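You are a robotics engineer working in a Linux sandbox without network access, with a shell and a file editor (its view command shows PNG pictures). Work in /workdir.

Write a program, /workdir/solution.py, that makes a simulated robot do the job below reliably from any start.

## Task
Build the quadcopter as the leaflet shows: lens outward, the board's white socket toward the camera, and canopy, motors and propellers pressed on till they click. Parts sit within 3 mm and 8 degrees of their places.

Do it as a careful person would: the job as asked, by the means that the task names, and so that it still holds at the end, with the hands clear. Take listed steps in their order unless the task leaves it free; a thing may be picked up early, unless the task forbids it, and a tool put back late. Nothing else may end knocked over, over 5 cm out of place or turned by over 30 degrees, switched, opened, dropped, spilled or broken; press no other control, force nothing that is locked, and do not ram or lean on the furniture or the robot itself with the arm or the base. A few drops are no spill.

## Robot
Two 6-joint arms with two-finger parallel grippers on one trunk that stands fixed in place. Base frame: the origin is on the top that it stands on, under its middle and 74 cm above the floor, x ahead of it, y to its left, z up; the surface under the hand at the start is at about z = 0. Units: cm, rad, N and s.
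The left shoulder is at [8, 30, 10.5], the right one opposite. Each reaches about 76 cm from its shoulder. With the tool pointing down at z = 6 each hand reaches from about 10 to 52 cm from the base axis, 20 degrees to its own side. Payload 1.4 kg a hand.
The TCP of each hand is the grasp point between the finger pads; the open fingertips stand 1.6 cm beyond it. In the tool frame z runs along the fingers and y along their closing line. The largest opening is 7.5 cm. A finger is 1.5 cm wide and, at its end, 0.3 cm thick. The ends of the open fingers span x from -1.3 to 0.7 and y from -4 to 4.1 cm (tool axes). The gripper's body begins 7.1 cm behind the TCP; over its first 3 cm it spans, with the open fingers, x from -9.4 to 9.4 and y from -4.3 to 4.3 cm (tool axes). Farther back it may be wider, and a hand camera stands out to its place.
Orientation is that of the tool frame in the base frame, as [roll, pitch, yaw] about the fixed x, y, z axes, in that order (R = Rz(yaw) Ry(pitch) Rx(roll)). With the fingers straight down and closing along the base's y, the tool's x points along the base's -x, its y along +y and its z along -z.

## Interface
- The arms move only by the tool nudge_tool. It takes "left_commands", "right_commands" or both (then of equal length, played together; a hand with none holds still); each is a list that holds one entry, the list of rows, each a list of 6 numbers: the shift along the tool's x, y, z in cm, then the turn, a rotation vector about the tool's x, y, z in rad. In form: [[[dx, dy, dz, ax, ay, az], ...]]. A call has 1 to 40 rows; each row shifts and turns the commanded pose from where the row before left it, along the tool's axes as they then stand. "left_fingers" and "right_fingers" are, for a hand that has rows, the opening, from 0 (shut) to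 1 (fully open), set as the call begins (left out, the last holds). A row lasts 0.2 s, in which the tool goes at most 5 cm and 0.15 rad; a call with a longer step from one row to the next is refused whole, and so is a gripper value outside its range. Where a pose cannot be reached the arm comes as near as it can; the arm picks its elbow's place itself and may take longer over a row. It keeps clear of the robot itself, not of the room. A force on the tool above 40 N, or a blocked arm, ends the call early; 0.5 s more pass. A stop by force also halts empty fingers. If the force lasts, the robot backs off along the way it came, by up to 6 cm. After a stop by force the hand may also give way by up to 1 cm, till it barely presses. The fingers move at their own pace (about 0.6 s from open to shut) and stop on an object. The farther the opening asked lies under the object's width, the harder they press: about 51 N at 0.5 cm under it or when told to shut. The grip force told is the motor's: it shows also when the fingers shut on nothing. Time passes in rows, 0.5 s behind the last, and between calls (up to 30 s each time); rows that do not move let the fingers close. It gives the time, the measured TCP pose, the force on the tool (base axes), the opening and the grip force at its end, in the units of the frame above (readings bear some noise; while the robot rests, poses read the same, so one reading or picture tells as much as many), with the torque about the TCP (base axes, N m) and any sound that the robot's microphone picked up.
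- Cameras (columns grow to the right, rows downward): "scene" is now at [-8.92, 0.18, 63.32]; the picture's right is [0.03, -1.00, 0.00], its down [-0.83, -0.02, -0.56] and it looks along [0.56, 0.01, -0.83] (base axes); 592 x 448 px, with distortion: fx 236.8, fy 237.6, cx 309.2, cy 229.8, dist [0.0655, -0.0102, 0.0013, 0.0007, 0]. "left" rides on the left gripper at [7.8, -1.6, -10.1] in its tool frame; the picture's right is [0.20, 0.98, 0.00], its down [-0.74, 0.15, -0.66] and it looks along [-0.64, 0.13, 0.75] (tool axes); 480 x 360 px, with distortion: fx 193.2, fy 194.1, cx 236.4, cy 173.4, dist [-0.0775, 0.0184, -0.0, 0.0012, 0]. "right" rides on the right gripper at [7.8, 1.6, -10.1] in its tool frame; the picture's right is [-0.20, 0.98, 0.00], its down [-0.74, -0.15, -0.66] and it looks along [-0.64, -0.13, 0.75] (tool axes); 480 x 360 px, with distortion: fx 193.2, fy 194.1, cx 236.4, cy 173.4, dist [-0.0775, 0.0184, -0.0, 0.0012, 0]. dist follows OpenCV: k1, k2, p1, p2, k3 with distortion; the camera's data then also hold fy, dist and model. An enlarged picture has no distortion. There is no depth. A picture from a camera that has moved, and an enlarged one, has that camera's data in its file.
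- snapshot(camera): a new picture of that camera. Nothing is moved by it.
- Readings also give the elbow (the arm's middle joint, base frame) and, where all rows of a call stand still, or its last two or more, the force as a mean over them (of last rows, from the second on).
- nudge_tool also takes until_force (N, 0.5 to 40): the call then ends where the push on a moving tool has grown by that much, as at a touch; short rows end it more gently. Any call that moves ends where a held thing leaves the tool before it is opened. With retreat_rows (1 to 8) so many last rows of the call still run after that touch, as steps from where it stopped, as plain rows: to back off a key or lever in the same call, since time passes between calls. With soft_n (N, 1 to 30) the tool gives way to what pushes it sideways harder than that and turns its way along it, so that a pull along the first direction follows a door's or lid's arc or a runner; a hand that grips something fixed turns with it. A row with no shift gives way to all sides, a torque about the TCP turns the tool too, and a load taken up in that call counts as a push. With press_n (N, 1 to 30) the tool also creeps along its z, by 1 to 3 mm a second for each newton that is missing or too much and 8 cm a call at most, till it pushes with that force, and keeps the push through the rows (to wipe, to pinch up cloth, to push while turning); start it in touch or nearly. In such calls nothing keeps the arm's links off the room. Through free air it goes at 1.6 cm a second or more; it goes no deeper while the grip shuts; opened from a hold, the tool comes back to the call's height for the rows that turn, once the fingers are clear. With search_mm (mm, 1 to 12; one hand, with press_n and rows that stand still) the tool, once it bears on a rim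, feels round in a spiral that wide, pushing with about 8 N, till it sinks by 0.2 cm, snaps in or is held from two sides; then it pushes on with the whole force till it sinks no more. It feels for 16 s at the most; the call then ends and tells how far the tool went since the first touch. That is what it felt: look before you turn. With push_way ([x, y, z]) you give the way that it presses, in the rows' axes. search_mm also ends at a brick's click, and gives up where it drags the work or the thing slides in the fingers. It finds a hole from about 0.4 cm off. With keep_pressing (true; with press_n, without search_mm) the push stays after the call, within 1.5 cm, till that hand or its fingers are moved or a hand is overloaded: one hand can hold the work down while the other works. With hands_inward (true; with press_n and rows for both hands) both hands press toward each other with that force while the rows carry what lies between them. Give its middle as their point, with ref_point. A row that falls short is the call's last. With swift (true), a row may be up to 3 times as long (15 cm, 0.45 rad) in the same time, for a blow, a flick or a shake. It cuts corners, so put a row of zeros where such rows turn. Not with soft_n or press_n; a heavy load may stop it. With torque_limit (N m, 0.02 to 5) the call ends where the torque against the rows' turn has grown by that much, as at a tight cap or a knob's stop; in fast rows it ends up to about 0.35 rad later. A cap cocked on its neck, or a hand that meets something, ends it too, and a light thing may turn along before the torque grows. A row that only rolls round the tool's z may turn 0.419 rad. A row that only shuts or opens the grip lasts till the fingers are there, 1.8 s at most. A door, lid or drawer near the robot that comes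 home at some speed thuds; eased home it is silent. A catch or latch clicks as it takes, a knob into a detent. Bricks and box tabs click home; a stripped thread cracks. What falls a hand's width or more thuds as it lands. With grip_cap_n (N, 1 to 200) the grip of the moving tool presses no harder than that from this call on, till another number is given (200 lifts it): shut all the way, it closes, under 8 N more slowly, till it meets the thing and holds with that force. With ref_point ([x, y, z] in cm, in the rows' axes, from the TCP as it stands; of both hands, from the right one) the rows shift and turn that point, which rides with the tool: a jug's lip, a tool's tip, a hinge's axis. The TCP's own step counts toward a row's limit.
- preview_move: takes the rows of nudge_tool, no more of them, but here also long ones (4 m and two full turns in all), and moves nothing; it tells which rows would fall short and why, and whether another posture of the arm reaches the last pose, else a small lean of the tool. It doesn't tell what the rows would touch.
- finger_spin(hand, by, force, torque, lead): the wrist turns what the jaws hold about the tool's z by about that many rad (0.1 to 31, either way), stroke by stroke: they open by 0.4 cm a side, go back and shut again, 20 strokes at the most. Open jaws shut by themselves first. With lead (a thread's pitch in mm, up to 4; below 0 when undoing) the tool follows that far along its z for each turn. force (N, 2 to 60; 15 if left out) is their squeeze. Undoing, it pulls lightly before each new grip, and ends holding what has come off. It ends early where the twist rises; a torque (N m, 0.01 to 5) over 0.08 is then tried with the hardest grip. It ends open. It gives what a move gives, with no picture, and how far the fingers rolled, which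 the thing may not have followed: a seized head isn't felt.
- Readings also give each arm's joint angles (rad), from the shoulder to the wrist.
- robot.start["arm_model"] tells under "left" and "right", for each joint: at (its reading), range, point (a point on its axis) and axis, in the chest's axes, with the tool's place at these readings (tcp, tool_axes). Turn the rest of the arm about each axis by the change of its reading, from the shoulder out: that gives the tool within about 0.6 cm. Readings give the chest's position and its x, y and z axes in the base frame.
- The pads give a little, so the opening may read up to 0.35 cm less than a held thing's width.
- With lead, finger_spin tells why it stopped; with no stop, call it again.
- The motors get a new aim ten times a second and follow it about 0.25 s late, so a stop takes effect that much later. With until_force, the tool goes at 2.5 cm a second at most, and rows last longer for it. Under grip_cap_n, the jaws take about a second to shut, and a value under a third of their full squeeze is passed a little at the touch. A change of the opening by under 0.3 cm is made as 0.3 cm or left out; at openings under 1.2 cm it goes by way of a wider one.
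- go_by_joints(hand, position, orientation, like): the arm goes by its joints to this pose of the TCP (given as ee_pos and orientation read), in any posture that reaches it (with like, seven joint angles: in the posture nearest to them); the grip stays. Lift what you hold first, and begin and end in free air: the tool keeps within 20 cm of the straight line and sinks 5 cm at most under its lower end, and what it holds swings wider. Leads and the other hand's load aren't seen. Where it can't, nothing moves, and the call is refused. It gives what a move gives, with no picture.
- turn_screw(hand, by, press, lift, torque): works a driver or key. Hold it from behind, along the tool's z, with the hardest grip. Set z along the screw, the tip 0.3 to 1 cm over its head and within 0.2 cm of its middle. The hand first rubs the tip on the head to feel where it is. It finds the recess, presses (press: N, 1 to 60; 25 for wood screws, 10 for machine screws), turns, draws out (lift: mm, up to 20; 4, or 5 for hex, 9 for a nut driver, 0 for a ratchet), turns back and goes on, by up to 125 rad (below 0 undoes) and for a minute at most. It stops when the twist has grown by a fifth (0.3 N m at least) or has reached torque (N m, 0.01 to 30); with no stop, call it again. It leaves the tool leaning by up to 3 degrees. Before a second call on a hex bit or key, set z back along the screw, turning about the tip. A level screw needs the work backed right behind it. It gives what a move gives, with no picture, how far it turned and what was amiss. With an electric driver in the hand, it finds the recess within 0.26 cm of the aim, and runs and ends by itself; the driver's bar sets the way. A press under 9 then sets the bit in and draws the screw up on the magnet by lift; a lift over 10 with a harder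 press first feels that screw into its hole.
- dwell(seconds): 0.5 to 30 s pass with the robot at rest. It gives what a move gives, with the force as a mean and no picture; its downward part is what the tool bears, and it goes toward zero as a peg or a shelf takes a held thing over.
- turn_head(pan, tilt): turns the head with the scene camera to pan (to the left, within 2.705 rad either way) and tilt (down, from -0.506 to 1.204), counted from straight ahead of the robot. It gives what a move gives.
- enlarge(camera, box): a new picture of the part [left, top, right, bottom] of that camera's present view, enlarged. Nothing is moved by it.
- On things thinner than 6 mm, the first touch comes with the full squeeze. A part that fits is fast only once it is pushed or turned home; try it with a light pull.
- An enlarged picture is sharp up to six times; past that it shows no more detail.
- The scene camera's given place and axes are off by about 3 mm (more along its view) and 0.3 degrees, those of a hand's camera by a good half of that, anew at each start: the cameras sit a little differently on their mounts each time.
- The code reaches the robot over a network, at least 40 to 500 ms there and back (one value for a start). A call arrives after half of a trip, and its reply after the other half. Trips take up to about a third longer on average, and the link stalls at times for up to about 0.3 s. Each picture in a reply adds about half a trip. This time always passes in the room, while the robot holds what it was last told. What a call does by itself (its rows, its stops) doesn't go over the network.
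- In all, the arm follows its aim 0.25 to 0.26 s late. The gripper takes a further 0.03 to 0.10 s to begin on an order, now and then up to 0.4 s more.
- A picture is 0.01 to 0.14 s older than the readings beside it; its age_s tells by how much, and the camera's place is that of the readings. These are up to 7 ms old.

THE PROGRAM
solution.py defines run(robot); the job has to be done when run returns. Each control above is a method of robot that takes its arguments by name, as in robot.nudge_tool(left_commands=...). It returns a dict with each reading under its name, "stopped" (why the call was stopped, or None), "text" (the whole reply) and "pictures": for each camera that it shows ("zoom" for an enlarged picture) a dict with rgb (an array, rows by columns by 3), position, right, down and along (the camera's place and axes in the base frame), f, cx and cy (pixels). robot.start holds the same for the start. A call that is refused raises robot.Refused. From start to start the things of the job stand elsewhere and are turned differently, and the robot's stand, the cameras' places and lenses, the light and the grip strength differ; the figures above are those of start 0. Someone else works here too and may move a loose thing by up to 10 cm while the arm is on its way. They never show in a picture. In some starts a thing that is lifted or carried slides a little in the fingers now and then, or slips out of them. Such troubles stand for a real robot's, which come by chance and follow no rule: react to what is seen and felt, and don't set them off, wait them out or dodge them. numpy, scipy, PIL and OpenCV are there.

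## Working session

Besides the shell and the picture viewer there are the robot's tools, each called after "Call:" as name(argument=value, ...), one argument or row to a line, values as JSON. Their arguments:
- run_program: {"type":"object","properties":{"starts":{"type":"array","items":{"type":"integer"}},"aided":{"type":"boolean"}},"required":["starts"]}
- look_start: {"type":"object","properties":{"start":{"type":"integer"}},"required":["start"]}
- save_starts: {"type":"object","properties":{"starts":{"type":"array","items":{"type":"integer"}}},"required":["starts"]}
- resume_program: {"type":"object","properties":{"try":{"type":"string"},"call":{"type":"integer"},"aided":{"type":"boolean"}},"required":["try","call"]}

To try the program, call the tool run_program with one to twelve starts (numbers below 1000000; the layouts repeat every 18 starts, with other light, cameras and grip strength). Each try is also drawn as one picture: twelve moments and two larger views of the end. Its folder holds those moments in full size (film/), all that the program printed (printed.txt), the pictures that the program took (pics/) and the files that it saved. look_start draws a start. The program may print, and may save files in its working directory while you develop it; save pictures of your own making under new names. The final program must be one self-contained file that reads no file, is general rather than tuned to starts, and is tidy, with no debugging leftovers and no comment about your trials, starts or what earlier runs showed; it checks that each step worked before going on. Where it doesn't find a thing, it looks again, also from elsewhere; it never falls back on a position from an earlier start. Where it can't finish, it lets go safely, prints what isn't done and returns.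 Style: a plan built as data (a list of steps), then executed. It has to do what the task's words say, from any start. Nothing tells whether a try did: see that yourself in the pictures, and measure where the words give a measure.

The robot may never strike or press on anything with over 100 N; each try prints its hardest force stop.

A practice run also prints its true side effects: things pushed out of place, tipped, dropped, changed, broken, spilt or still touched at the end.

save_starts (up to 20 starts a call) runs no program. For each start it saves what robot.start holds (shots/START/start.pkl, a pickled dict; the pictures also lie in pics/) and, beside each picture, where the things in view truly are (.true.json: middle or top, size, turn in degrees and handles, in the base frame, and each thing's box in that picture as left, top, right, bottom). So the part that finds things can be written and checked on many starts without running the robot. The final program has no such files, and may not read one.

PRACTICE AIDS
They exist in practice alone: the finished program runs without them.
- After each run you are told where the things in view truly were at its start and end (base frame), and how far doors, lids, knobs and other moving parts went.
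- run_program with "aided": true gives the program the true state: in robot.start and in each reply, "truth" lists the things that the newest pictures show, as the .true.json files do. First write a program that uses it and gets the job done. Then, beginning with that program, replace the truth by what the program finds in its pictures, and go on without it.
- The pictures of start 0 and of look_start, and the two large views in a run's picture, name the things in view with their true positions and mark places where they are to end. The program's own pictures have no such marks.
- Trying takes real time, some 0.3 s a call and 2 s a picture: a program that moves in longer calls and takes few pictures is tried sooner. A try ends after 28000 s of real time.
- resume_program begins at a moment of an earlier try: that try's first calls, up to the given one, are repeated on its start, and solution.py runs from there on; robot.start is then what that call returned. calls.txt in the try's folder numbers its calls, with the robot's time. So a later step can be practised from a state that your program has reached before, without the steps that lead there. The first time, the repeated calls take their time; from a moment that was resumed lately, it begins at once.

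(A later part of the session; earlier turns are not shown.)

```bash
cd /workdir; cat src/f_survey.py src/g_bench.py
```

```text
# ---------------------------------------------------------------- recognising things in a picture

# paint gives a kind away, on an area in cm2 at least; a sighting of it needs a least score;
# ways: the attitudes in which it can lie, each with the yaw after which it looks the same again.
Looks = namedtuple("Looks", "paint area least ways")
FLAT, ON_SIDE, ON_END, OVER = np.eye(3), rot_y(PI / 2), rot_x(PI / 2), rot_x(PI)
PROPELLER_WAYS = [(FLAT, PI), (ON_END, 2 * PI), (OVER, PI)]
LOOKS = {
    "frame": Looks("teal", 12, 0.45, [(FLAT, 2 * PI)]),
    "plank": Looks("pine", 40, 0.45, [(FLAT, PI)]),
    "battery": Looks("yellow", 2, 0.4, [(FLAT, PI), (ON_SIDE, PI), (ON_END, PI)]),
    "board": Looks("green", 2, 0.35, [(FLAT, 2 * PI)]),
    "canopy": Looks("white", 5, 0.65, [(FLAT, PI / 2), (ON_END, 2 * PI), (OVER, PI / 2)]),
    "camera": Looks("grey", 1.5, 0.55, [(turn, 2 * PI) for turn in (FLAT, ON_SIDE, ON_SIDE.T, ON_END.T, OVER)]),
    "motor": Looks("red", 0.5, 0.38, [(FLAT, 0), (ON_SIDE, 2 * PI)]),
    "orange": Looks("orange", 1.5, 0.45, PROPELLER_WAYS), "blue": Looks("blue", 1.5, 0.45, PROPELLER_WAYS)}
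SEEN = ("frame", "plank", "rest", *KINDS)
Sighting = namedtuple("Sighting", "score pose")


def stitched(tiles):
    """One picture from enlarged ones of a camera that stood still."""
    f = tiles[0]["f"]
    first = np.min([-np.array([t["cx"], t["cy"]]) * f / t["f"] for t in tiles], 0)
    last = np.max([(np.array(t["rgb"].shape[1::-1]) - (t["cx"], t["cy"])) * f / t["f"] for t in tiles], 0)
    width, height = (last - first).astype(int)
    rgb = np.zeros((height, width, 3), np.uint8)
    for t in tiles:
        shift = -(np.array([t["cx"], t["cy"]]) - 0.5) * f / t["f"] - first - 0.5
        cv2.warpAffine(np.asarray(t["rgb"], np.uint8), np.c_[np.eye(2) * f / t["f"], shift], (width, height), rgb,
                       cv2.INTER_LINEAR, cv2.BORDER_TRANSPARENT)
    return dict(tiles[0], rgb=rgb, cx=-first[0], cy=-first[1])


def mesh(xs, ys):
    return np.stack(np.meshgrid(xs, ys), -1)


def bench_pixels(picture, xs, ys):
    return picture.project(np.dstack([mesh(xs, ys), np.zeros((len(ys), len(xs)))]))


def balanced(data, hidden=()):
    """A picture whose brightness and colour cast are set by the wood of the bench."""
    picture = Picture(data)
    pixels = bench_pixels(picture, np.arange(10.0, 45), np.arange(-40.0, 40))
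    wood = sample(picture.rgb, pixels)[picture.inside(pixels)]
    gain = np.array([114, 84, 54]) / np.maximum(np.median(wood, axis=0), 1) if len(wood) > 50 else np.ones(3)
    return Picture(data, gain.mean() * np.clip(gain / gain.mean(), 0.88, 1.12), hidden)


def leaflet_in(picture):
    """Finds the leaflet by the straight white edge that it stands on, which is nearer than that of the wall."""
    xs, ys = np.arange(25, 75, 0.25), np.arange(-60, 60, 0.25)
    white = sample(picture.paint("white"), bench_pixels(picture, xs, ys))
    edge = np.roll(cv2.blur(white, (6, 1)), -6, 1) - np.roll(cv2.blur(white, (6, 1)), 6, 1)
    length = cv2.blur(edge, (1, 168))
    beyond = sum(np.roll(cv2.blur(np.abs(edge), (1, 16)), shift, 0) for shift in both(94))
    scores = np.where(length > 0.35, length - 0.1 * beyond - 0.02 * xs, -9)
    row, column = np.unravel_index(scores.argmax(), scores.shape)
    if length[row, column] < 0.35:
        return None
    start = pose((xs[column] + 9.65, ys[row], 0))
    return fit_edges([picture], SHAPES["leaflet"], start, np.array([1, 2, 0.01, 0.001, 0.001, 0.05]), (), (14, 7, 4)).pose


def rest_under(picture, board):
    """The rest that a board lies on, if the picture shows one; the board was taken to lie on the bench."""
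    x, y, height = picture.on_level(picture.project(board[:3, 3]), 1.3)
    start = pose((x, y, 0), board[:3, :3])
    fit = fit_edges([picture], SHAPES["rest"], start, np.array([0.3, 0.3, 0.01, 0.001, 0.001, 0.05]),
                    [(SHAPES["board"], raised(start, height))], (5, 3))
    log('rest', fit.match)
    return fit.pose if fit.match > 0.3 else None


def uncovered(picture, things):
    """Where a picture shows something other than these things and what rides with its camera."""
    masks, bodies = {}, [(t.kind, t.body) for t in things if t.kind not in ("fence", "rest")]
    for kind, (shape, place) in bodies + [("robot", body) for body in [(ROBOT, pose()), *picture.hidden]]:
        for solid in shape.solids:
            corners = apply(place, solid.corners)
            if apply(inv(picture.pose), corners)[:, 2].min() > 1:
                paint = solid.paint if kind in SEEN else kind
                if paint not in masks:
                    masks[paint] = np.zeros(picture.rgb.shape[:2], np.uint8)
                cv2.fillConvexPoly(masks[paint], cv2.convexHull(picture.project(corners).round().astype(np.int32)), 1)
    free = picture.rgb.max(-1) > 0
    for paint, mask in masks.items():
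        size = int(picture.f / 8) if paint == "leaflet" and picture.hidden else 5  # a hand is less sure of where it is
        mask = cv2.dilate(mask, np.ones((size, size), np.uint8)) > 0
        if paint in ("leaflet", "robot"):
            free &= ~mask
        elif paint in PAINTS and paint != "pine":
            free &= ~mask | (picture.paint(paint) < 0.2)
    return np.uint8(free)


class Patch:
    """The part of a picture round a pixel, to try there how well a kind of thing explains its colours."""

    def __init__(self, picture, kind, pixel, known, riders=(), floor=None):
        self.picture, self.kind, self.shape, self.riders = picture, kind, SHAPES[kind], riders
        self.others = [thing.body for thing in known if thing.kind in SEEN]
        self.pixel, self.floor = pixel, floor or 0.0
        if kind in KINDS and floor is None:
            depth = picture.look_up(pixel[None], self.others)[0][0]
            self.floor = (picture.pose[2, 3] + depth * picture.rays(pixel)[2]) if depth < np.inf else 0.0
        self.scale = picture.scale(picture.on_level(pixel, self.floor + self.shape.middle[2]))
        self.pitch = max(self.shape.radius * self.scale / 36, 1.0)
        self.play, rim, size = (int(length * self.scale / self.pitch) + 1
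                                for length in (0.35 * self.shape.radius + 0.8, 0.4, 1.25 * self.shape.radius))
        self.brush = np.ones((2 * rim + 1, 2 * rim + 1), np.uint8)
        half = size + rim + self.play
        self.grid = pixel + self.pitch * mesh(*[np.arange(-half, half + 1)] * 2)
        self.free = np.float32(sample(uncovered(picture, known), self.grid) * picture.inside(self.grid))
        self.maps = {}

    def paint(self, name):
        if name not in self.maps:
            self.maps[name] = sample(self.picture.paint(name), self.grid)
        return self.maps[name]

    def place(self, turn, pixel):
        level = laid(self.shape, turn, 0, 0)
        x, y, _ = self.picture.on_level(pixel, apply(level, self.shape.middle)[2] + self.floor)
        return pose((x, y, self.floor)) @ level

    def rate(self, place):
        """The area that a pose explains, less what speaks against it, at the best shift; its own area; that shift."""
        window = self.grid[self.play:-self.play, self.play:-self.play]
        offset = self.picture.project(apply(place, self.shape.middle)) - self.pixel
        bodies = [(self.shape, place)] + [(shape, place @ seat) for shape, seat in self.riders]
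        paints = self.picture.look_up(window.reshape(-1, 2) + offset, bodies)[2].reshape(window.shape[:2])
        covered = np.float32(paints != "")
        ring = cv2.dilate(covered, self.brush) - covered
        scores = -cv2.matchTemplate(self.paint(LOOKS[self.kind].paint) * self.free, ring, cv2.TM_CCORR)
        for name in PAINTS.keys() & set(paints[covered > 0].tolist()):
            scores += cv2.matchTemplate((2 * self.paint(name) - 1) * self.free, np.float32(paints == name), cv2.TM_CCORR)
        row, column = np.unravel_index(scores.argmax(), scores.shape)
        shown = (covered * self.free[row:row + len(covered), column:column + len(covered)]).sum()
        shift = self.pitch * (np.array([column, row]) - self.play)
        return scores.max(), max(shown, 0.4 * covered.sum(), 1), self.pixel + shift

    def guesses(self):
        """(score, area, pose) for the yaws and attitudes that explain more than their neighbours do, best first."""
        found = []
        for attitude, period in LOOKS[self.kind].ways:
            yaws = np.arange(0, max(period - 0.01, 0.01), PI / (24 if self.shape.radius > 4 else 12))
            turns = [rot_z(yaw) @ attitude for yaw in yaws]
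            rated = [self.rate(self.place(turn, self.pixel)) for turn in turns]
            found += [(score, area, self.place(turns[k], pixel)) for k, (score, area, pixel) in enumerate(rated)
                      if score >= max(rated[k - 1][0], rated[(k + 1) % len(rated)][0])]
        return sorted(found, key=lambda guess: -guess[0])

    def best(self, rise=0.02):
        """The pose that fits colours and edges best. rise: how unsure the height of the bench is in this picture."""
        guesses, sightings = self.guesses(), []
        top, area, _ = guesses[0]
        slant = 0.15 if self.kind in PROPELLERS or self.floor > 1.4 else 0.05 * rise
        doubt = np.array([1, 1, rise + 2 * slant, slant, slant, 0.2])
        reach = round((0.3 + 0.05 * self.shape.radius) * self.scale) + 1
        for score, _, start in guesses[:6]:
            if score > max(0.5 * top, 0.1 * area):
                others = self.others + [(shape, start @ seat) for shape, seat in self.riders]
                fit = fit_edges([self.picture], self.shape, start, doubt, others, (reach, max(reach // 2, 3), 3))
                sightings.append(Sighting((self.rate(fit.pose)[0] / area + fit.match) / 2, fit.pose))
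                log('guess', self.kind, sightings[-1].score, 2 * sightings[-1].score - fit.match, fit.match, fit.pose)
        usual = 0.1 * (self.kind != "motor")
        return max(sightings, key=lambda s: s.score + usual * is_upright(s.pose), default=Sighting(0, None))


def blobs(picture, kind, known):
    """The middles of the unexplained patches of a kind's paint that are on the bench and about its size."""
    looks, shape = LOOKS[kind], SHAPES[kind]
    mask = (picture.paint(looks.paint, 1.5) > 0.6) * uncovered(picture, known)
    _, _, stats, pixels = cv2.connectedComponentsWithStats(mask)
    points = picture.on_level(pixels[1:], shape.middle[2])
    return [tuple(pixel) for count, pixel, point in zip(stats[1:, cv2.CC_STAT_AREA], pixels[1:], points)
            if looks.area < count / picture.scale(point) ** 2 < 12 * shape.radius ** 2
            and -8 < point[0] < 66 and abs(point[1]) < 58]


def sightings_of(picture, kind, count, known, riders=(), rise=0.02):
    """Up to count things of a kind in a picture, other than the known ones."""
    found, rated = [], {}
    while len(found) < count:
        pixels = blobs(picture, kind, known)
        for pixel in set(pixels) - rated.keys():
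            rated[pixel] = Patch(picture, kind, np.array(pixel), known, riders).best(rise)
        best = max((rated[pixel] for pixel in pixels), key=lambda sighting: sighting.score, default=Sighting(0, None))
        if best.score < LOOKS[kind].least:
            break
        found.append(best)
        known = known + [Thing(kind, best.pose)]
    return found
# ---------------------------------------------------------------- what the robot knows of the bench

class Bench:
    """The things on the bench as last seen, and the ways to look at them."""

    def __init__(self, robot, stock):
        self.robot, self.stock = robot, stock
        self.arms = [Arm(robot, side, robot.start["pictures"][side]) for side in SIDES]
        self.lens = robot.start["pictures"]["scene"]
        self.scene_camera = Picture(self.lens).pose
        self.things, self.frame = [], None

    def of_kind(self, kind):
        return [thing for thing in self.things if thing.kind == kind]

    def missing(self):
        return [kind for kind, count in self.stock.items() if len(self.of_kind(kind)) < count]

    def near(self, thing):
        """What may hide a part of a thing."""
        return [other for other in self.things if other is not thing and other.kind in SEEN
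                and norm(other.middle - thing.middle) < other.shape.radius + thing.shape.radius + 3]

    def others(self, thing):
        return [other.body for other in self.near(thing)]

    def put_frame(self, place):
        self.frame.place = place
        for thing in self.things:
            if thing.seat is not None:
                thing.place = place @ thing.seat

    def go(self, arm, end, pace, **options):
        """Goes to some joints by a way through free air, if possible by one that the robot agrees to beforehand."""
        tracks = []
        for track in itertools.islice(routes(arm, end, self.things, pace), 5):
            tracks.append(track)
            if arm.would_follow(track):
                return arm.follow(track, **options)
        if not tracks:
            raise Trouble(f"there is no free way for the {arm.side} arm")
        return arm.follow(tracks[-1], **options)

    def park(self, arm):
        if np.abs(arm.joints - PARKED).max() > 0.1:
            self.go(arm, PARKED, 4.5)

    def make_way_for(self, arm):
        self.park(self.arms[arm is self.arms[0]])

    def can_reach(self, arm, tool):
        """Tells whether the robot would come down to a pose. It keeps a margin of its own to its body."""
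        self.make_way_for(arm)
        above = raised(tool, HOVER)
        descent = arm.line(above, raised(tool, -0.3), 1.5)
        tracks = itertools.islice(routes(arm, arm.joints_for(above), self.things, 4.5), 3)
        if any(arm.would_follow(track + descent) for track in tracks):
            return True
        arm.declined.append(tool)
        return False

    def travel(self, arm, tool, **options):
        self.make_way_for(arm)
        self.go(arm, arm.joints_for(tool), 3.0 if arm.load else 4.5, **options)
        if arm.load:
            arm.load.place = arm.tool @ arm.grip

    def hover_over(self, arm, point, height, roll, lean):
        """Takes an open hand high over a point, or as near to that as it gets."""
        turn = down(np.arctan2(*(point[:2] - shoulder(arm.sign)[:2])[::-1]) + roll) @ rot_y(lean)
        wanted = arm.joints_for(pose(point + 3 * turn[:, 0] + height * UP, turn))
        for inward, rise in itertools.product((0, 4, 8), (0, 5, 10)):
            view = arm.tool_at(lifted(arm, wanted, height + rise, inward))
            if clearance(apply(view, hand_points(arm.sign, 7.5)), self.things, 2.0) > 1.5:
                return self.travel(arm, view, opening=7.5)
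        raise Trouble(f"there is no room for the {arm.side} hand to look")

    # the whole bench

    def scene_view(self, boxes):
        return stitched([self.robot.enlarge(camera="scene", box=part)["pictures"]["zoom"] for part in boxes])

    def overview(self):
        corners = raw_pixels(self.lens, self.scene_camera, [(x, y, 0) for x in (-4, 27, 58) for y in (-52, 0, 52)])
        return balanced(self.scene_view(tile_boxes(self.lens, corners, 4)))

    def frame_view(self):
        return Picture(self.scene_view([zoom_box(self.lens, self.scene_camera, self.frame.middle, 28)]))

    @staticmethod
    def hand_overview(arm):
        boxes = tile_boxes(arm.lens, [(3, 3), np.array(arm.lens["rgb"].shape[1::-1]) - 3], 2)
        return balanced(stitched([arm.enlarged(part) for part in boxes]), [arm.fingers])

    def note_frame(self, picture, rise=0.02):
        """Looks for the frame, with what is built into it, in a picture. Tells whether it is there."""
        riders = [(thing.shape, thing.seat) for thing in self.things if thing.seat is not None]
        known = [thing for thing in self.things if thing is not self.frame and thing.seat is None]
        for sighting in sightings_of(picture, "frame", 1, known, riders, rise):
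            if not self.frame:
                self.frame = Thing("frame", sighting.pose)
                self.things.append(self.frame)
            shift, turn = sighting.pose[:2, 3] - self.frame.place[:2, 3], yaw_of(inv(self.frame.place) @ sighting.pose)
            mistaken = norm(shift) < 0.7 and abs(wrap(turn - PI)) < 0.04  # its two ends are much alike
            self.put_frame(sighting.pose @ pose(turn=rot_z(PI * mistaken)))
            return True
        return False

    def note_parts(self, picture, rise=0.02):
        for kind in sorted(self.missing(), key=lambda k: LOOKS[k].paint == "grey"):  # other parts have grey on them too
            count = self.stock[kind] - len(self.of_kind(kind))
            for sighting in sightings_of(picture, kind, count, self.things, (), rise):
                part = Thing(kind, sighting.pose)
                part.place = grounded(part, part.place, self.things)
                self.things.append(part)

    def note_furniture(self, picture):
        if not self.of_kind("leaflet") and (leaflet := leaflet_in(picture)) is not None:
            self.things.append(Thing("leaflet", leaflet))
        known = [thing for thing in self.things if thing.kind != "plank"]
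        for plank in sightings_of(picture, "plank", 1, known):
            self.things = known + [Thing("plank", plank.pose)]
        if not self.frame and not self.of_kind("rest"):
            for board in sightings_of(picture, "board", 1, self.things):
                if (rest := rest_under(picture, board.pose)) is not None:
                    self.things.append(Thing("rest", rest))

    def look_over(self):
        """Finds anew, with the scene camera, all that is not built in."""
        for arm in self.arms:
            self.park(arm)
        picture = self.overview()
        self.things = [t for t in self.things if t.seat is not None or t.kind not in ("fence", *KINDS)]
        self.note_furniture(picture)
        seen = self.note_frame(picture)
        self.note_parts(picture)
        self.things.append(Thing("fence", pose(), fence(self.things)))
        log('survey', picture, self.things)
        if not seen and not any(self.note_frame(view, 0.5) for view in self.tour()):
            raise Trouble("the frame is not to be seen")

    def tour(self):
        """Pictures of the bench from the hands' cameras, beginning with what the arms hide from the scene camera."""
        for (x, y), arm, roll in itertools.product(((22, 30), (22, 8), (40, 10), (38, 34)), self.arms, (1.2, -1.2)):
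            try:
                self.hover_over(arm, np.array([x, arm.sign * y, 0.0]), 15, roll, 0)
            except Trouble:
                continue
            yield self.hand_overview(arm)

    def look_for_missing(self):
        views = self.tour()
        while self.missing() and (view := next(views, None)):
            self.note_parts(view, 0.3)
            log('survey', view, self.things)

    # single things

    def find(self, arm, thing, span, doubt):
        """Fits a thing that lies within span of where it is thought to be."""
        others, shape = self.others(thing), thing.shape
        wide = arm.look(thing.middle, 2 * (shape.radius + span))
        start, _ = slide_onto(wide, shape, thing.place, span, others)
        fit = fit_edges([wide], shape, start, doubt, others, (18, 9, 4), thing.place)
        log('find', thing.kind, fit, thing.place, wide, shape, others)
        if fit.match < 0.55 or fit.seen < 30:
            raise Trouble(f"the {thing.kind} is not where it was")
        return fit.pose

    def find_frame(self, arm):
        self.put_frame(self.find(arm, self.frame, 1.5, np.array([1, 1, 0.4, 0.02, 0.02, 0.05])))

    def recognise(self, arm, part):
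        """Finds out afresh how a loose part under a hand lies."""
        picture = arm.look(part.middle, 2 * part.shape.radius + 4)
        floor = part.place[2, 3] - laid(part.shape, levelled(part.place[:3, :3]), 0, 0)[2, 3]
        sighting = Patch(picture, part.kind, picture.project(part.middle), self.near(part), floor=floor).best(0.3)
        log('recognise', part.kind, Fit(part.place if sighting.pose is None else sighting.pose, sighting.score, 0, 0), part.place, picture, part.shape, self.others(part))
        if sighting.score < 0.4:
            raise Trouble(f"the {part.kind} is not where it was")
        return min(twins(part.kind, sighting.pose), key=lambda twin: norm(step_between(part.place, twin)[3:]))

    def inspect(self, part):
        arm = self.arms[int(part.middle[1] < 0)]
        self.hover_over(arm, part.middle, 7, 0, 0)
        part.place = grounded(part, self.recognise(arm, part), self.near(part))

    def refit(self, picture, thing, doubt, reaches=(12, 6, 3)):
        others = self.others(thing)
        fit = fit_edges([picture], thing.shape, thing.place, doubt, others, reaches)
        log('refit', thing.kind, fit, thing.place, picture, thing.shape, others)
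        if fit.match < 0.4 or fit.seen < 30:
            raise Trouble(f"the {thing.kind} is not where it should be")
        return fit.pose

    def touch_up(self, picture, thing, doubt):
        """A better pose for a thing that has just been seen well, or else the old one."""
        others = self.others(thing)
        start, _ = slide_onto(picture, thing.shape, thing.place, 0.5, others)
        fit = fit_edges([picture], thing.shape, start, doubt, others, (10, 5, 3), thing.place)
        log('touch', thing.kind, fit, thing.place, picture, thing.shape, others)
        if fit.match < 0.25:
            raise Trouble(f"the {thing.kind} is no longer where it was")
        return fit.pose if fit.match > 0.4 and norm(fit.pose[:3, 3] - thing.place[:3, 3]) < 0.7 else thing.place

    # the arms' errors

    @staticmethod
    def find_mount(arm):
        """Learns how a hand's camera sits from its picture of the fingers."""
        picture, shape = arm.look(apply(arm.tool, (0, 0, -0.5)), 9), finger_shape(round(arm.width, 2), "black", 6)
        picture.hidden = []
        fit = fit_edges([picture], shape, arm.tool, np.array([0.2] * 3 + [0.003] * 3))
        log('fingers', arm.side, fit, arm.tool, picture, shape, [])
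        if fit.match > 0.3:
            arm.mount = inv(fit.pose) @ picture.pose

    def calibrate(self, side):
        """Learns the errors of an arm's readings from three views of the frame, which has to stay put meanwhile."""
        arm, true = self.arms[list(SIDES).index(side)], self.frame.place
        arm.errors, arm.doubt, arm.mount = np.zeros(9), FIRST_DOUBT.copy(), MOUNTS[side]
        for k, view in enumerate(((13, 0, 0), (9, 1.1, 0.15), (9, -1.1, -0.15))):
            self.hover_over(arm, true[:3, 3], *view)
            if k == 0:
                self.find_mount(arm)
            seen = self.find(arm, self.frame, 4.5 if k == 0 else 2.5, np.array([3, 3, 2, 0.08, 0.08, 0.1]))
            arm.learn(seen, true, [0.12, 0.12, 0.08, 0.005, 0.005, 0.008])
            log('errors', np.degrees(arm.errors[:6]), arm.errors[6:])
        self.park(arm)
        now = self.refit(self.frame_view(), self.frame, np.array([1, 1, 0.02, 0.001, 0.001, 0.1]), (8, 4, 3))
        moved = step_between(true, now)
        if norm(moved[:2]) > 0.25 or abs(moved[5]) > 0.025:
            raise Trouble("the frame has been moved")
```

```bash
cd /workdir; cat src/h_hands.py src/i_job.py; cat dev/harness.py dev/stub.py dev/build.py dev/ed.py dev/lg.sh
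```

```text
# ---------------------------------------------------------------- taking, setting down and building in

GRIP = 35  # N
TOUCH, STIFFNESS = 3.5, 25  # N that tell a touch, and N for each cm that a hand is told to go beyond it


def doubt_in_hand(tool, place, spreads):
    """The covariance of a held part's pose, from its spreads along the tool's axes and about the pads."""
    carry = np.kron(np.eye(2), tool[:3, :3])
    carry[:3, 3:] = np.cross(tool[:3, :3].T, place[:3, 3] - apply(tool, PAD)).T
    return carry @ np.diag(np.square(spreads)) @ carry.T


def is_holding(arm):
    return bool(arm.load) and arm.width > arm.held_width - 0.3


class Aims:
    """The odds of where a mouth lies, round where it is seen."""

    def __init__(self):
        ticks = np.linspace(-0.24, 0.24, 33)
        self.spots = mesh(ticks, ticks)
        self.odds = 1 / (1 + (self.spots ** 2).sum(-1) / 0.07 ** 2) ** 2

    def after_miss(self, landed):
        self.odds *= 1 - 0.8 * np.exp(-(np.linalg.norm(self.spots - landed, axis=-1) / 0.055) ** 4)
        return self.spots.reshape(-1, 2)[cv2.GaussianBlur(self.odds, (0, 0), 3).argmax()]


class Hands(Bench):
    """What the two arms can do with the things on the bench."""

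    # the part in the hand

    @staticmethod
    def look_at_load(arm):
        return arm.look(apply(arm.tool @ arm.grip, arm.load.shape.middle), 2 * arm.load.shape.radius + 1.2)

    def fit_load(self, arm, picture, spreads, search=False):
        """Fits the held part. With search, it is also looked for where it may have slid or swung to."""
        part, tool = arm.load, arm.tool
        if not is_holding(arm):
            raise Trouble(f"the {part.kind} slipped out of the fingers")
        part.place, others = tool @ arm.grip, self.others(part)
        doubt = doubt_in_hand(tool, part.place, spreads)
        fit = fit_edges([picture], part.shape, part.place, doubt, others, (12, 6, 3))
        if search:
            seen = fit.seen + 1
            for swing in (0, -0.15, 0.15, -0.35, 0.35):
                start = tool @ pose(PAD, rot_y(swing)) @ pose(-PAD) @ arm.grip
                start, _ = slide_onto(picture, part.shape, start, 0.8, others)
                other = fit_edges([picture], part.shape, start, doubt * 4, others, (18, 9, 4, 3), part.place)
                fit = other if other.match * min(other.seen / seen, 1) > fit.match + 0.03 + 0.15 * abs(swing) else fit
        log('search' if search else 'load', part.kind, fit, part.place, picture, part.shape, others)
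        return fit

    def slide_of_load(self, arm, picture, search=False):
        """How far the held part has slid in a picture, and its fit."""
        part, fit = arm.load, self.fit_load(arm, picture, [0.1, 0.03, 0.1, 0.01, 0.1, 0.01], search)
        before, after = (picture.project(apply(t, part.shape.outer)) for t in (part.place, fit.pose))
        slide = np.linalg.norm(after - before, axis=1).mean() / picture.scale(part.middle)
        log('slide', slide)
        return slide, fit

    def check_load(self, arm, picture=None):
        """Makes sure that the part is still held, and notes it if it has slid."""
        if picture:
            slide, fit = self.slide_of_load(arm, picture)
            if slide < 0.05 and fit.match > 0.4:
                return
        picture = self.look_at_load(arm)
        slide, fit = self.slide_of_load(arm, picture)
        if slide > 0.1 or fit.match < 0.45:
            slide, fit = self.slide_of_load(arm, picture, search=True)
        if fit.match < 0.25 and fit.seen > 60:
            raise Trouble(f"the {arm.load.kind} has shifted in the fingers")
        if slide > 0.03 and fit.match > 0.35 and fit.seen > 60:
            arm.load.place, arm.grip = fit.pose, inv(arm.tool) @ fit.pose

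    # taking and setting down

    def has_room(self, arm, tool, width, gap, part):
        things = [thing for thing in self.things if thing is not part]
        log('room', room(arm.joints_for(tool)), crowding_cost(arm, tool, width, gap, things, 0.5, -0.05))
        return room(arm.joints_for(tool)) > -0.01 and crowding_cost(arm, tool, width, gap, things, 0.5, -0.05) < np.inf

    def reach_for(self, move, part):
        """Hovers over a part and looks at it. Tells whether it lies as the move was planned for."""
        arm, grasp, part.place = move.arm, move.grasp, move.start
        arm.open(grasp.width + 1.6)
        if not all(self.can_reach(arm, place @ grasp.tool) for place in (move.start, move.end)):
            return False
        self.travel(arm, raised(part.place @ grasp.tool, HOVER))
        seen = self.recognise(arm, part)
        part.place = grounded(part, seen, self.near(part))
        gaps = [gap for gap in (0.8, GAP_TO_TAKE) if self.has_room(arm, part.place @ grasp.tool, grasp.width, gap, part)]
        if norm(step_between(move.start, seen)[3:]) > 0.2 or not gaps:
            return False
        if gaps[0] == GAP_TO_TAKE:
            arm.open(grasp.width + 2 * GAP_TO_TAKE)
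        part.place = seen
        return True

    def take(self, move, part):
        arm, grasp = move.arm, move.grasp
        slant = 0.1 if part.kind in PROPELLERS or part.place[2, 3] > 1.6 else 0.015
        for height in (0.9, 0, 0, 0, 0):
            arm.glide(raised(part.place @ grasp.tool, height))
            picture = arm.look(part.middle, 2 * part.shape.radius + 1.2)
            part.place = self.touch_up(picture, part, np.array([0.2, 0.2, 0.15, slant, slant, 0.05]))
            miss = step_between(arm.tool, part.place @ grasp.tool)
            log('miss', miss[:3], np.degrees(miss[3:]))
            if norm(miss[:2]) < 0.2 and abs(miss[2]) < 0.12:
                break
        arm.shut(GRIP)
        if abs(arm.width - grasp.width + 0.1) > 0.3:
            raise Trouble(f"the fingers did not close on the {part.kind}")
        arm.load, arm.grip, arm.held_width, arm.source = part, inv(arm.tool) @ part.place, arm.width, arm.tool
        arm.grip[1, 3] -= apply(arm.grip, apply(grasp.tool, PAD))[1]
        arm.rise(HOVER)
        picture, spreads = self.look_at_load(arm), [0.1, 0.1, 0.1, 0.015, 0.03, 0.05]
        fit = self.fit_load(arm, picture, spreads)
        if fit.match < 0.45 or norm(fit.pose[:3, 3] - part.place[:3, 3]) > 0.15:
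            fit = self.fit_load(arm, picture, spreads, search=True)
        if fit.match < 0.35:
            raise Trouble(f"the {part.kind} is not held as it should be")
        arm.grip = inv(arm.tool) @ fit.pose
        log('grip', step_between(inv(grasp.tool), arm.grip))

    @staticmethod
    def let_go(arm):
        arm.open(arm.width + 2 * GAP_TO_LEAVE + 0.1)
        arm.load = None
        if abs(arm.tool[2, 1]) > 0.5:  # one finger lies under the part
            arm.glide(arm.tool @ pose((0, 0, -2.5)), 0.4)
        arm.rise(HOVER)

    @staticmethod
    def push(arm, force, rows=8):
        arm.send([STILL] * rows, press_n=force, push_way=[float(v) for v in -arm.tool[2, :3]])

    def land(self, arm, end, rest):
        """Feels the way down with the held part, and leaves it there."""
        part = arm.load
        arm.glide(raised(grounded(part, end, self.things) @ inv(arm.grip), 0.6), until_force=12)
        self.push(arm, 2)
        log('landed', step_between(end, arm.tool @ arm.grip))
        self.let_go(arm)
        part.place = rest

    def set_down(self, move):
        arm, part = move.arm, move.arm.load
        self.travel(arm, raised(move.end @ inv(arm.grip), HOVER))
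        self.check_load(arm)
        self.land(arm, move.end, move.rest)
        part.place = grounded(part, self.recognise(arm, part), self.near(part))

    def put_away(self, arm):
        """Lays the held part on a free spot, or else back. As the frame may have been moved, it is looked for first."""
        part = arm.load
        hanging = arm.tool[2, 3] - apply(arm.tool @ arm.grip, part.shape.outer)[:, 2].min()
        arm.follow(arm.arc(arm.joints, lifted(arm, arm.joints, hanging + 7.5, 0), 1.0))
        part.place = arm.tool @ arm.grip
        if not self.note_frame(self.hand_overview(arm), 0.3):
            self.note_frame(self.overview())
        planner = Planner([], part, self.frame.place, self.things)
        moves = itertools.takewhile(bool, (planner.put_away(arm) for _ in range(6)))
        end = next((move.end for move in moves if self.can_reach(arm, move.end @ inv(arm.grip))), arm.source @ arm.grip)
        self.travel(arm, raised(end @ inv(arm.grip), HOVER))
        self.land(arm, end, end)

    def free_hands(self):
        for arm in self.arms:
            if is_holding(arm):
                self.put_away(arm)
            elif arm.load or arm.tool[2, 3] < 8:
                with suppress(Trouble):
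                    self.let_go(arm)

    # building in

    def see_load(self, arm, seat):
        """The held part's pose in the frame, as the hand's camera sees the two now."""
        arm.load.place = arm.tool @ arm.grip
        picture = arm.look(apply(self.frame.place, seat[:3, 3] * 0.75), 12)
        self.put_frame(self.refit(picture, self.frame, np.array([0.3, 0.3, 0.1, 0.004, 0.004, 0.03])))
        self.check_load(arm, picture)
        place = inv(self.frame.place) @ arm.tool @ arm.grip
        log('miss', step_between(seat, place)[:3], np.degrees(step_between(seat, place)[3:]), 'F', arm.force)
        return place

    def hold_over(self, arm, seat, height):
        arm.come_down(raised(self.frame.place @ seat, height) @ inv(arm.grip), 0.9)

    def line_up(self, arm, seat, height, allowed):
        for _ in range(3):
            self.hold_over(arm, seat, height)
            if norm(step_between(seat, self.see_load(arm, seat))[:2]) < allowed:
                break

    @staticmethod
    def sink(arm, floor, free):
        """Goes down till the load bears on something or is as low as floor; free is the force read in free air."""
        for _ in range(int(((arm.tool @ arm.grip)[2, 3] - floor) / 0.2) + 3):
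            if arm.force[2] - free > TOUCH or (arm.tool @ arm.grip)[2, 3] < floor:
                break
            arm.rise(-0.2)

    def enter(self, arm, seat):
        """Gets the part into its seat. Each touch on the rim tells its true height and one place where the mouth isn't."""
        part, kind = arm.load, KINDS[arm.load.kind]
        self.line_up(arm, seat, kind.clear, 0.3)
        self.line_up(arm, seat, kind.mouth + 0.35, 0.15)
        free, aims, aim, height = arm.force[2], Aims(), seat, kind.mouth - 0.2
        for _ in range(14):
            self.hold_over(arm, aim, height)
            self.sink(arm, (self.frame.place @ aim)[2, 3] - 0.2, free)
            place = self.see_load(arm, seat)
            top = (place[2, 3] - seat[2, 3]) + np.abs(place[2, :2]) @ kind.foot
            log('ENTER', part.kind, top)
            if top < (kind.mouth + kind.proud) / 2:
                return free
            sight = place[:3, 3] - apply(inv(self.frame.place) @ arm.tool, arm.mount[:3, 3])
            seeming = pose(sight / sight[2] * np.clip(top - kind.mouth, -0.25, 0.25)) @ seat
            aim = pose((*aims.after_miss(place[:2, 3] - seeming[:2, 3]), 0)) @ seeming
            height = kind.mouth + np.clip((arm.force[2] - free - TOUCH) / STIFFNESS, 0, 0.3)
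            log('blocked at', place[:2, 3] - seeming[:2, 3], 'next', aim[:2, 3] - seeming[:2, 3])
        raise Trouble(f"the {part.kind} does not go in")

    def click(self, arm):
        """Presses ever harder till the part is heard to click."""
        for force in (12, 20, 30):
            if "snap" not in arm.heard:
                self.push(arm, force)
        self.push(arm, 1)
        if "snap" not in arm.heard:
            arm.send(arm.rows_through(arm.line(arm.tool, raised(arm.tool, -2), 0.15)), until_force=36)
            self.push(arm, 1)
        if "snap" not in arm.heard:
            raise Trouble(f"the {arm.load.kind} does not click")

    def check_seated(self, arm, part):
        """Looks at a part that has been let go in its seat, and notes just where it sits."""
        self.find_frame(arm)
        picture = arm.look(part.middle, 2 * part.shape.radius + 1.5)
        miss = step_between(part.place, self.refit(picture, part, np.array([0.2] * 3 + [0.1] * 3), (16, 8, 4)))
        log('SEATED', part.kind, miss[:3], np.degrees(miss[3:]))
        if norm(miss[:2]) > 0.25 or abs(miss[2]) > 0.25 or norm(miss[3:5]) > 0.06 or abs(miss[5]) > 0.1:
            raise Trouble(f"the {part.kind} does not sit right")
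        part.place = self.refit(picture, part, np.array([0.1, 0.1, 0.005, 0.001, 0.001, 0.03]))
        part.seat = inv(self.frame.place) @ part.place

    def build_in(self, move):
        arm, part, seat = move.arm, move.arm.load, inv(self.frame.place) @ move.end
        clicks = KINDS[part.kind].proud > 0
        self.travel(arm, raised(move.end @ inv(arm.grip), HOVER))
        self.check_load(arm)
        self.find_frame(arm)
        if not self.has_room(arm, self.frame.place @ seat @ inv(arm.grip), arm.width, 0.2, part):
            raise Trouble(f"the {part.kind} does not go in as it is held")
        arm.heard = ""
        free = self.enter(arm, seat)
        if clicks:
            self.click(arm)
        else:
            arm.rise(np.clip((arm.force[2] - free) / STIFFNESS, 0, 0.3))
        part.seat, arm.load = seat, None
        self.put_frame(self.frame.place)
        self.let_go(arm)
        try:
            self.check_seated(arm, part)
        except Trouble:
            if not clicks:  # what has clicked is home, and would not come off again without the frame
                part.seat = None
                raise
# ---------------------------------------------------------------- the job

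Step = namedtuple("Step", "name action arguments")
ATTEMPTS = 8


class Job(Hands):
    """The kinds of step that the plan is made of."""

    def __init__(self, robot, stock):
        super().__init__(robot, stock)
        self.failed = []  # the moves of the present step that did not come off

    def built_in(self, kind, place):
        return [part for part in self.of_kind(kind) if part.seat is not None and norm(part.seat[:2, 3] - place[:2]) < 1]

    def next_move(self, kind, seat):
        loose = [part for part in self.of_kind(kind) if part.seat is None]
        loose.sort(key=lambda p: (not is_upright(p.place), norm(p.middle - seat[:3, 3])))
        for look_closer, part in itertools.product((False, True), loose):
            if look_closer:
                self.inspect(part)
            if move := Planner(self.arms, part, seat, self.things, self.failed).next_move():
                log('MOVE', move.arm.side, move.rest is not None, np.degrees(lean_of(move.start @ move.grasp.tool)), np.degrees(lean_of(move.end @ move.grasp.tool)), move.cost)
                return part, move
        raise Trouble(f"no {kind} is within reach" if loose else f"no {kind} is to be seen")

    def build(self, kind, place, base=None):
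        """Builds a part in at a place in the frame, or squarely on the base part that sits there."""
        place, yaw = np.array(place, float), 0.0
        for part in self.built_in(base, place):
            place[:2], yaw = part.seat[:2, 3], 0 if base == "motor" else yaw_of(part.seat)
        for _ in range(12):
            if self.built_in(kind, place):
                return
            part, move = self.next_move(kind, self.frame.place @ pose(place, rot_z(yaw)))
            self.failed.append(move)
            if self.reach_for(move, part):
                self.take(move, part)
                if move.rest is None:
                    self.build_in(move)
                else:
                    self.set_down(move)
                self.failed.pop()
        if not self.built_in(kind, place):
            raise Trouble(f"no way was found to get the {kind} to its place")

    def check_all(self):
        """With the hands clear: the quadcopter is there, with the parts that hold the others down in their places."""
        for arm in self.arms:
            self.park(arm)
        if not self.note_frame(self.overview()):
            raise Trouble("the quadcopter is not to be seen")
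        picture = self.frame_view()
        log('survey', picture, self.things)
        for kind in ("canopy", *PROPELLERS):
            for part in self.of_kind(kind):
                self.refit(picture, part, np.array([0.2, 0.2, 0.02, 0.01, 0.01, 0.1]), (10, 5, 3))

    def start_afresh(self):
        self.free_hands()
        self.look_over()
        if all(arm.errors.any() for arm in self.arms):
            self.look_for_missing()

    def see_through(self, step):
        """Does a step, starting afresh after each trouble. Tells whether it got done."""
        self.failed = []
        for arm in self.arms:
            arm.declined = []
        for attempt in range(ATTEMPTS):
            try:
                if attempt:
                    self.start_afresh()
                step.action(self, *step.arguments)
                return True
            except (Trouble, self.robot.Refused, ValueError, LookupError, cv2.error) as trouble:
                print(f"{step.name}: {trouble}")
                log('Trouble', trouble, '' if isinstance(trouble, Trouble) else __import__('traceback').format_exc())
        return False

    def give_up(self):
        for tidy in (self.free_hands, *(partial(self.park, arm) for arm in self.arms)):
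            try:
                tidy()
            except Trouble as trouble:
                print(f"while clearing away: {trouble}")


# The corners of the frame as seen with its nose ahead, and the colour of the propeller on each.
ROTORS = [("front right", -CUP, -CUP, "orange"), ("front left", CUP, -CUP, "blue"),
          ("rear left", CUP, CUP, "orange"), ("rear right", -CUP, CUP, "blue")]
PLAN = [
    Step("look over the bench", Job.look_over, ()),
    *(Step(f"calibrate the {side} arm", Job.calibrate, (side,)) for side in SIDES),
    Step("look for hidden parts", Job.look_for_missing, ()),
    Step("battery into its tray", Job.build, ("battery", (0, 0, DECK))),
    Step("board onto the posts, socket to the nose", Job.build, ("board", (0, 0, 3.43))),
    Step("canopy over the board", Job.build, ("canopy", (0, 0, 3.2), "board")),
    Step("camera into its pocket, lens outward", Job.build, ("camera", (0, POCKET, DECK))),
    *(Step(f"{name} motor", Job.build, ("motor", (x, y, 1.6))) for name, x, y, _ in ROTORS),
    *(Step(f"{name} propeller", Job.build, (colour, (x, y, 3.8), "motor")) for name, x, y, colour in ROTORS),
    Step("check the whole, hands clear", Job.check_all, ())]


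def run(robot):
    job = Job(robot, Counter(step.arguments[0] for step in PLAN if step.action is Job.build))
    for index, step in enumerate(PLAN):
        log('=====', step.name, job)
        if not job.see_through(step):
            job.give_up()
            print("Not done:", "; ".join(step.name for step in PLAN[index:]))
            return
    print("The quadcopter is built.")
import sys, os, time, traceback; sys.path.insert(0,'/workdir/dev')
import devtools as D
from devtools import *
cv2.setNumThreads(1)
LOG=open('log.txt','w'); os.makedirs('fits',exist_ok=True); ST=dict(n=0,clock=0,fits=0,t0=time.time(),step=-1)
def fmt(x):
    if isinstance(x,np.ndarray): return '['+' '.join('%.2f'%v for v in x.ravel())+']'
    if isinstance(x,(float,np.floating)): return '%.2f'%x
    return str(x)
def log(*a):
    if a[0]=='guess': a=a[:5]+(a[5][:3,3],'yaw%.0f tilt%.0f'%(np.degrees(yaw_of(a[5])),np.degrees(tilt_of(a[5]))))
    if a[0]=='=====': ST['step']+=1; dump(a[2]); a=a[:2]+('step',ST['step'],'call',ST['n'],'wall %.0f'%(time.time()-ST['t0']))
    if a[0]=='survey':
        _,pic,things=a; k=ST['fits']=ST['fits']+1; it=[t.body for t in things if t.kind in SEEN and pic.inside(pic.project(t.middle))]
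        try: cv2.imwrite('fits/%04d.jpg'%k,draw(pic,it,gain=1.1)[:,:,::-1],[1,90]); save(k,pic,dict(things=[(t.kind,t.place,t.seat) for t in things]))
        except Exception as e: print('draw',e,file=LOG)
        a=('  #%d survey'%k,' '.join('%s(%.1f,%.1f,%.1f%s)'%(t.kind[:3],*t.middle,'' if is_upright(t.place) else 'L') for t in things if t.kind in SEEN and t.seat is None))
    if len(a)==7 and isinstance(a[2],Fit):
        tag,kind,fit,before,pic,shape,others=a; d=step_between(before,fit.pose); k=ST['fits']=ST['fits']+1
        try:
            im=np.clip(pic.rgb*1.15,0,255).astype('u1'); l=outline(pic,shape,fit.pose,others,700)
            for (x,y),w in zip(l.pixels,l.weights): im[int(round(y)),int(round(x))]=(255,255,0) if w>.5 else (255,80,255)
            cv2.imwrite('fits/%04d.jpg'%k,im[:,:,::-1],[1,92])
            save(k,pic,dict(kind=kind,before=before,fit=fit.pose,others=[(next((n for n,s in SHAPES.items() if s is o[0]),None),o[1]) for o in others]))
        except Exception as e: print('draw',e,file=LOG)
        a=('  #%d'%k,tag,kind,'m%.2f n%d'%(fit.match,fit.seen),d[:3],np.degrees(d[3:]))
    print(*map(fmt,a),file=LOG,flush=True)
def save(k,pic,d):
    pickle.dump(dict(d,jpg=cv2.imencode('.jpg',np.clip(pic.rgb,0,255).astype('u1'),[1,97])[1],f=pic.f,centre=pic.centre,call=ST['n'],pose=pic.pose,width=ST.get('width'),tool=pic.hidden[0][1] if pic.hidden else None),open('fits/%04d.pkl'%k,'wb'))
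D.log=log
class Proxy:
    def __init__(s,r): s.r=r; s.start=r.start; s.Refused=r.Refused; s.seen=set(r.start)|{h+" joints allow a turn about the tool's z of" for h in SIDES}
    def __getattr__(s,name):
        def f(**k):
            r=getattr(s.r,name)(**k); ST['n']+=1; ST['clock']=r.get('clock',ST['clock'])
            if name=='preview_move':
                if 'fall short' in r['text']: print('preview',r['text'][:170],file=LOG,flush=True)
            elif name not in('enlarge','snapshot'):
                h='left' if 'left_commands' in k else 'right'; ST['width']=r[h+'_width']
                extra={x:r[x] for x in r if x not in s.seen and x not in('truth','text') and 'mean force' not in x}
                opts={x:(round(v,2) if isinstance(v,float) else v) for x,v in k.items() if 'commands' not in x and x!='push_way'}
                print('%d t%.0f %s%d %s -> %s F%s w%.2f g%.0f %s %s'%(ST['n'],ST['clock'],h[0].upper(),len(k.get(h+'_commands',[[]])[0]),opts or '',fmt(np.array(r[h+'_ee_pos'])),' '.join('%.0f'%v for v in r[h+'_wrist_force']),r[h+'_width'],r[h+'_finger_force'],r.get('stopped') or '',extra or ''),file=LOG,flush=True)
            elif r.get('heard'): print('HEARD in picture',r['heard'],file=LOG,flush=True)
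            return r
        return f
def dump(h):
    lens=lambda l:dict({k:v for k,v in l.items() if k!='rgb'},shape=l['rgb'].shape)
    st=dict(things=[(t.kind,t.place,t.seat) for t in h.things],arms=[(a.errors,a.doubt,a.mount) for a in h.arms],lens=dict(left=lens(h.arms[0].lens),right=lens(h.arms[1].lens),scene=lens(h.lens)),step=ST['step'])
    pickle.dump(st,open('state_%d.pkl'%ST['n'],'wb'))
STOCK=Counter(step.arguments[0] for step in PLAN if step.action is Job.build)
def restore(robot,path):
    st=pickle.load(open(path,'rb')); robot.start=dict(robot.start,pictures={k:dict(l,rgb=np.zeros(l['shape'],'u1')) for k,l in st['lens'].items()})
    ST['n']=int(path.split('_')[-1][:-4]); ST['step']=st['step']-1
    h=Job(robot,STOCK); h.things=[]
    for k,p,s in st['things']:
        if k in('fence','robot'): continue
        t=Thing(k,p); t.seat=s; h.things.append(t)
    h.things.append(Thing('fence',pose(),fence(h.things)))
    h.frame=[t for t in h.things if t.kind=='frame'][0]
    for a,(e,d,m) in zip(h.arms,st['arms']): a.errors,a.doubt,a.mount=e,d,m
    return h,st['step']
def go(robot,state=None,last=99):
    robot=Proxy(robot)
    try:
        if state or last<99:
            h,first=restore(robot,state) if state else (Job(robot,STOCK),0)
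            for step in PLAN[first:last+1]:
                log('=====',step.name,h)
                if not h.see_through(step): print('FAILED',step.name); h.give_up(); break
        else: run(robot)
    except Exception:
        log(traceback.format_exc()); print(traceback.format_exc()[-600:])
    print('calls',ST['n'],'clock',ST['clock'],'wall %.0f cpu %.0f'%(time.time()-ST['t0'],time.process_time()))
import os; os.environ['OMP_NUM_THREADS']=os.environ['OPENBLAS_NUM_THREADS']='1'
import sys; sys.path.insert(0,'/workdir/dev')
def run(robot):
    import harness; harness.go(robot)
"""Joins src/*.py into solution.py, without the log(...) lines."""
import glob,re,sys,subprocess
HEAD='''"""Builds the quadcopter of the leaflet with two arms.

The scene camera finds the parts by fitting their shapes to its pictures. Each hand's camera then learns its arm's
errors, and guides the hand as it takes a part, stands it up or hands it on if need be, and puts it in its seat.
"""
'''
parts=[]
for f in sorted(glob.glob('/workdir/src/*.py')):
    parts.append(''.join(l for l in open(f) if not re.match(r'\s*log\(',l)).strip('\n'))
text=HEAD+'\n\n\n'.join(parts)+'\n'
compile(text,'solution.py','exec'); assert not re.search(r'(?<![.\w])log\(',text)
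out=sys.argv[1] if len(sys.argv)>1 else '/workdir/solution.py'
open(out,'w').write(text); print(out,len(text.splitlines()),'lines; longest',max(map(len,text.splitlines())))
import glob
def path(c): return glob.glob(f'/workdir/src/{c}_*.py')[0]
def sub(c,a,b):
    p=path(c); s=open(p).read(); assert s.count(a)==1,(p,s.count(a),a); open(p,'w').write(s.replace(a,b))
def between(c,a,b,new):
    p=path(c); s=open(p).read(); i=s.index(a); j=s.index(b,i) if b else len(s); open(p,'w').write(s[:i]+new+s[j:])
#!/bin/bash
# usage: lg.sh RUN START [from-pattern] [to-pattern]; compact log
f=/workdir/runs/$(printf %03d $1)_start$2/log.txt
sed -n "/${3:-=====}/,${4:+/$4/}$([ -z "$4" ] && echo '$')p" $f | grep -v "slide 0.0[0-2]" | grep -v "refit frame" | sed "s/'//g; s/grip_cap_n/cap/; s/left_fingers/f/; s/right_fingers/f/" | cut -c1-150
```

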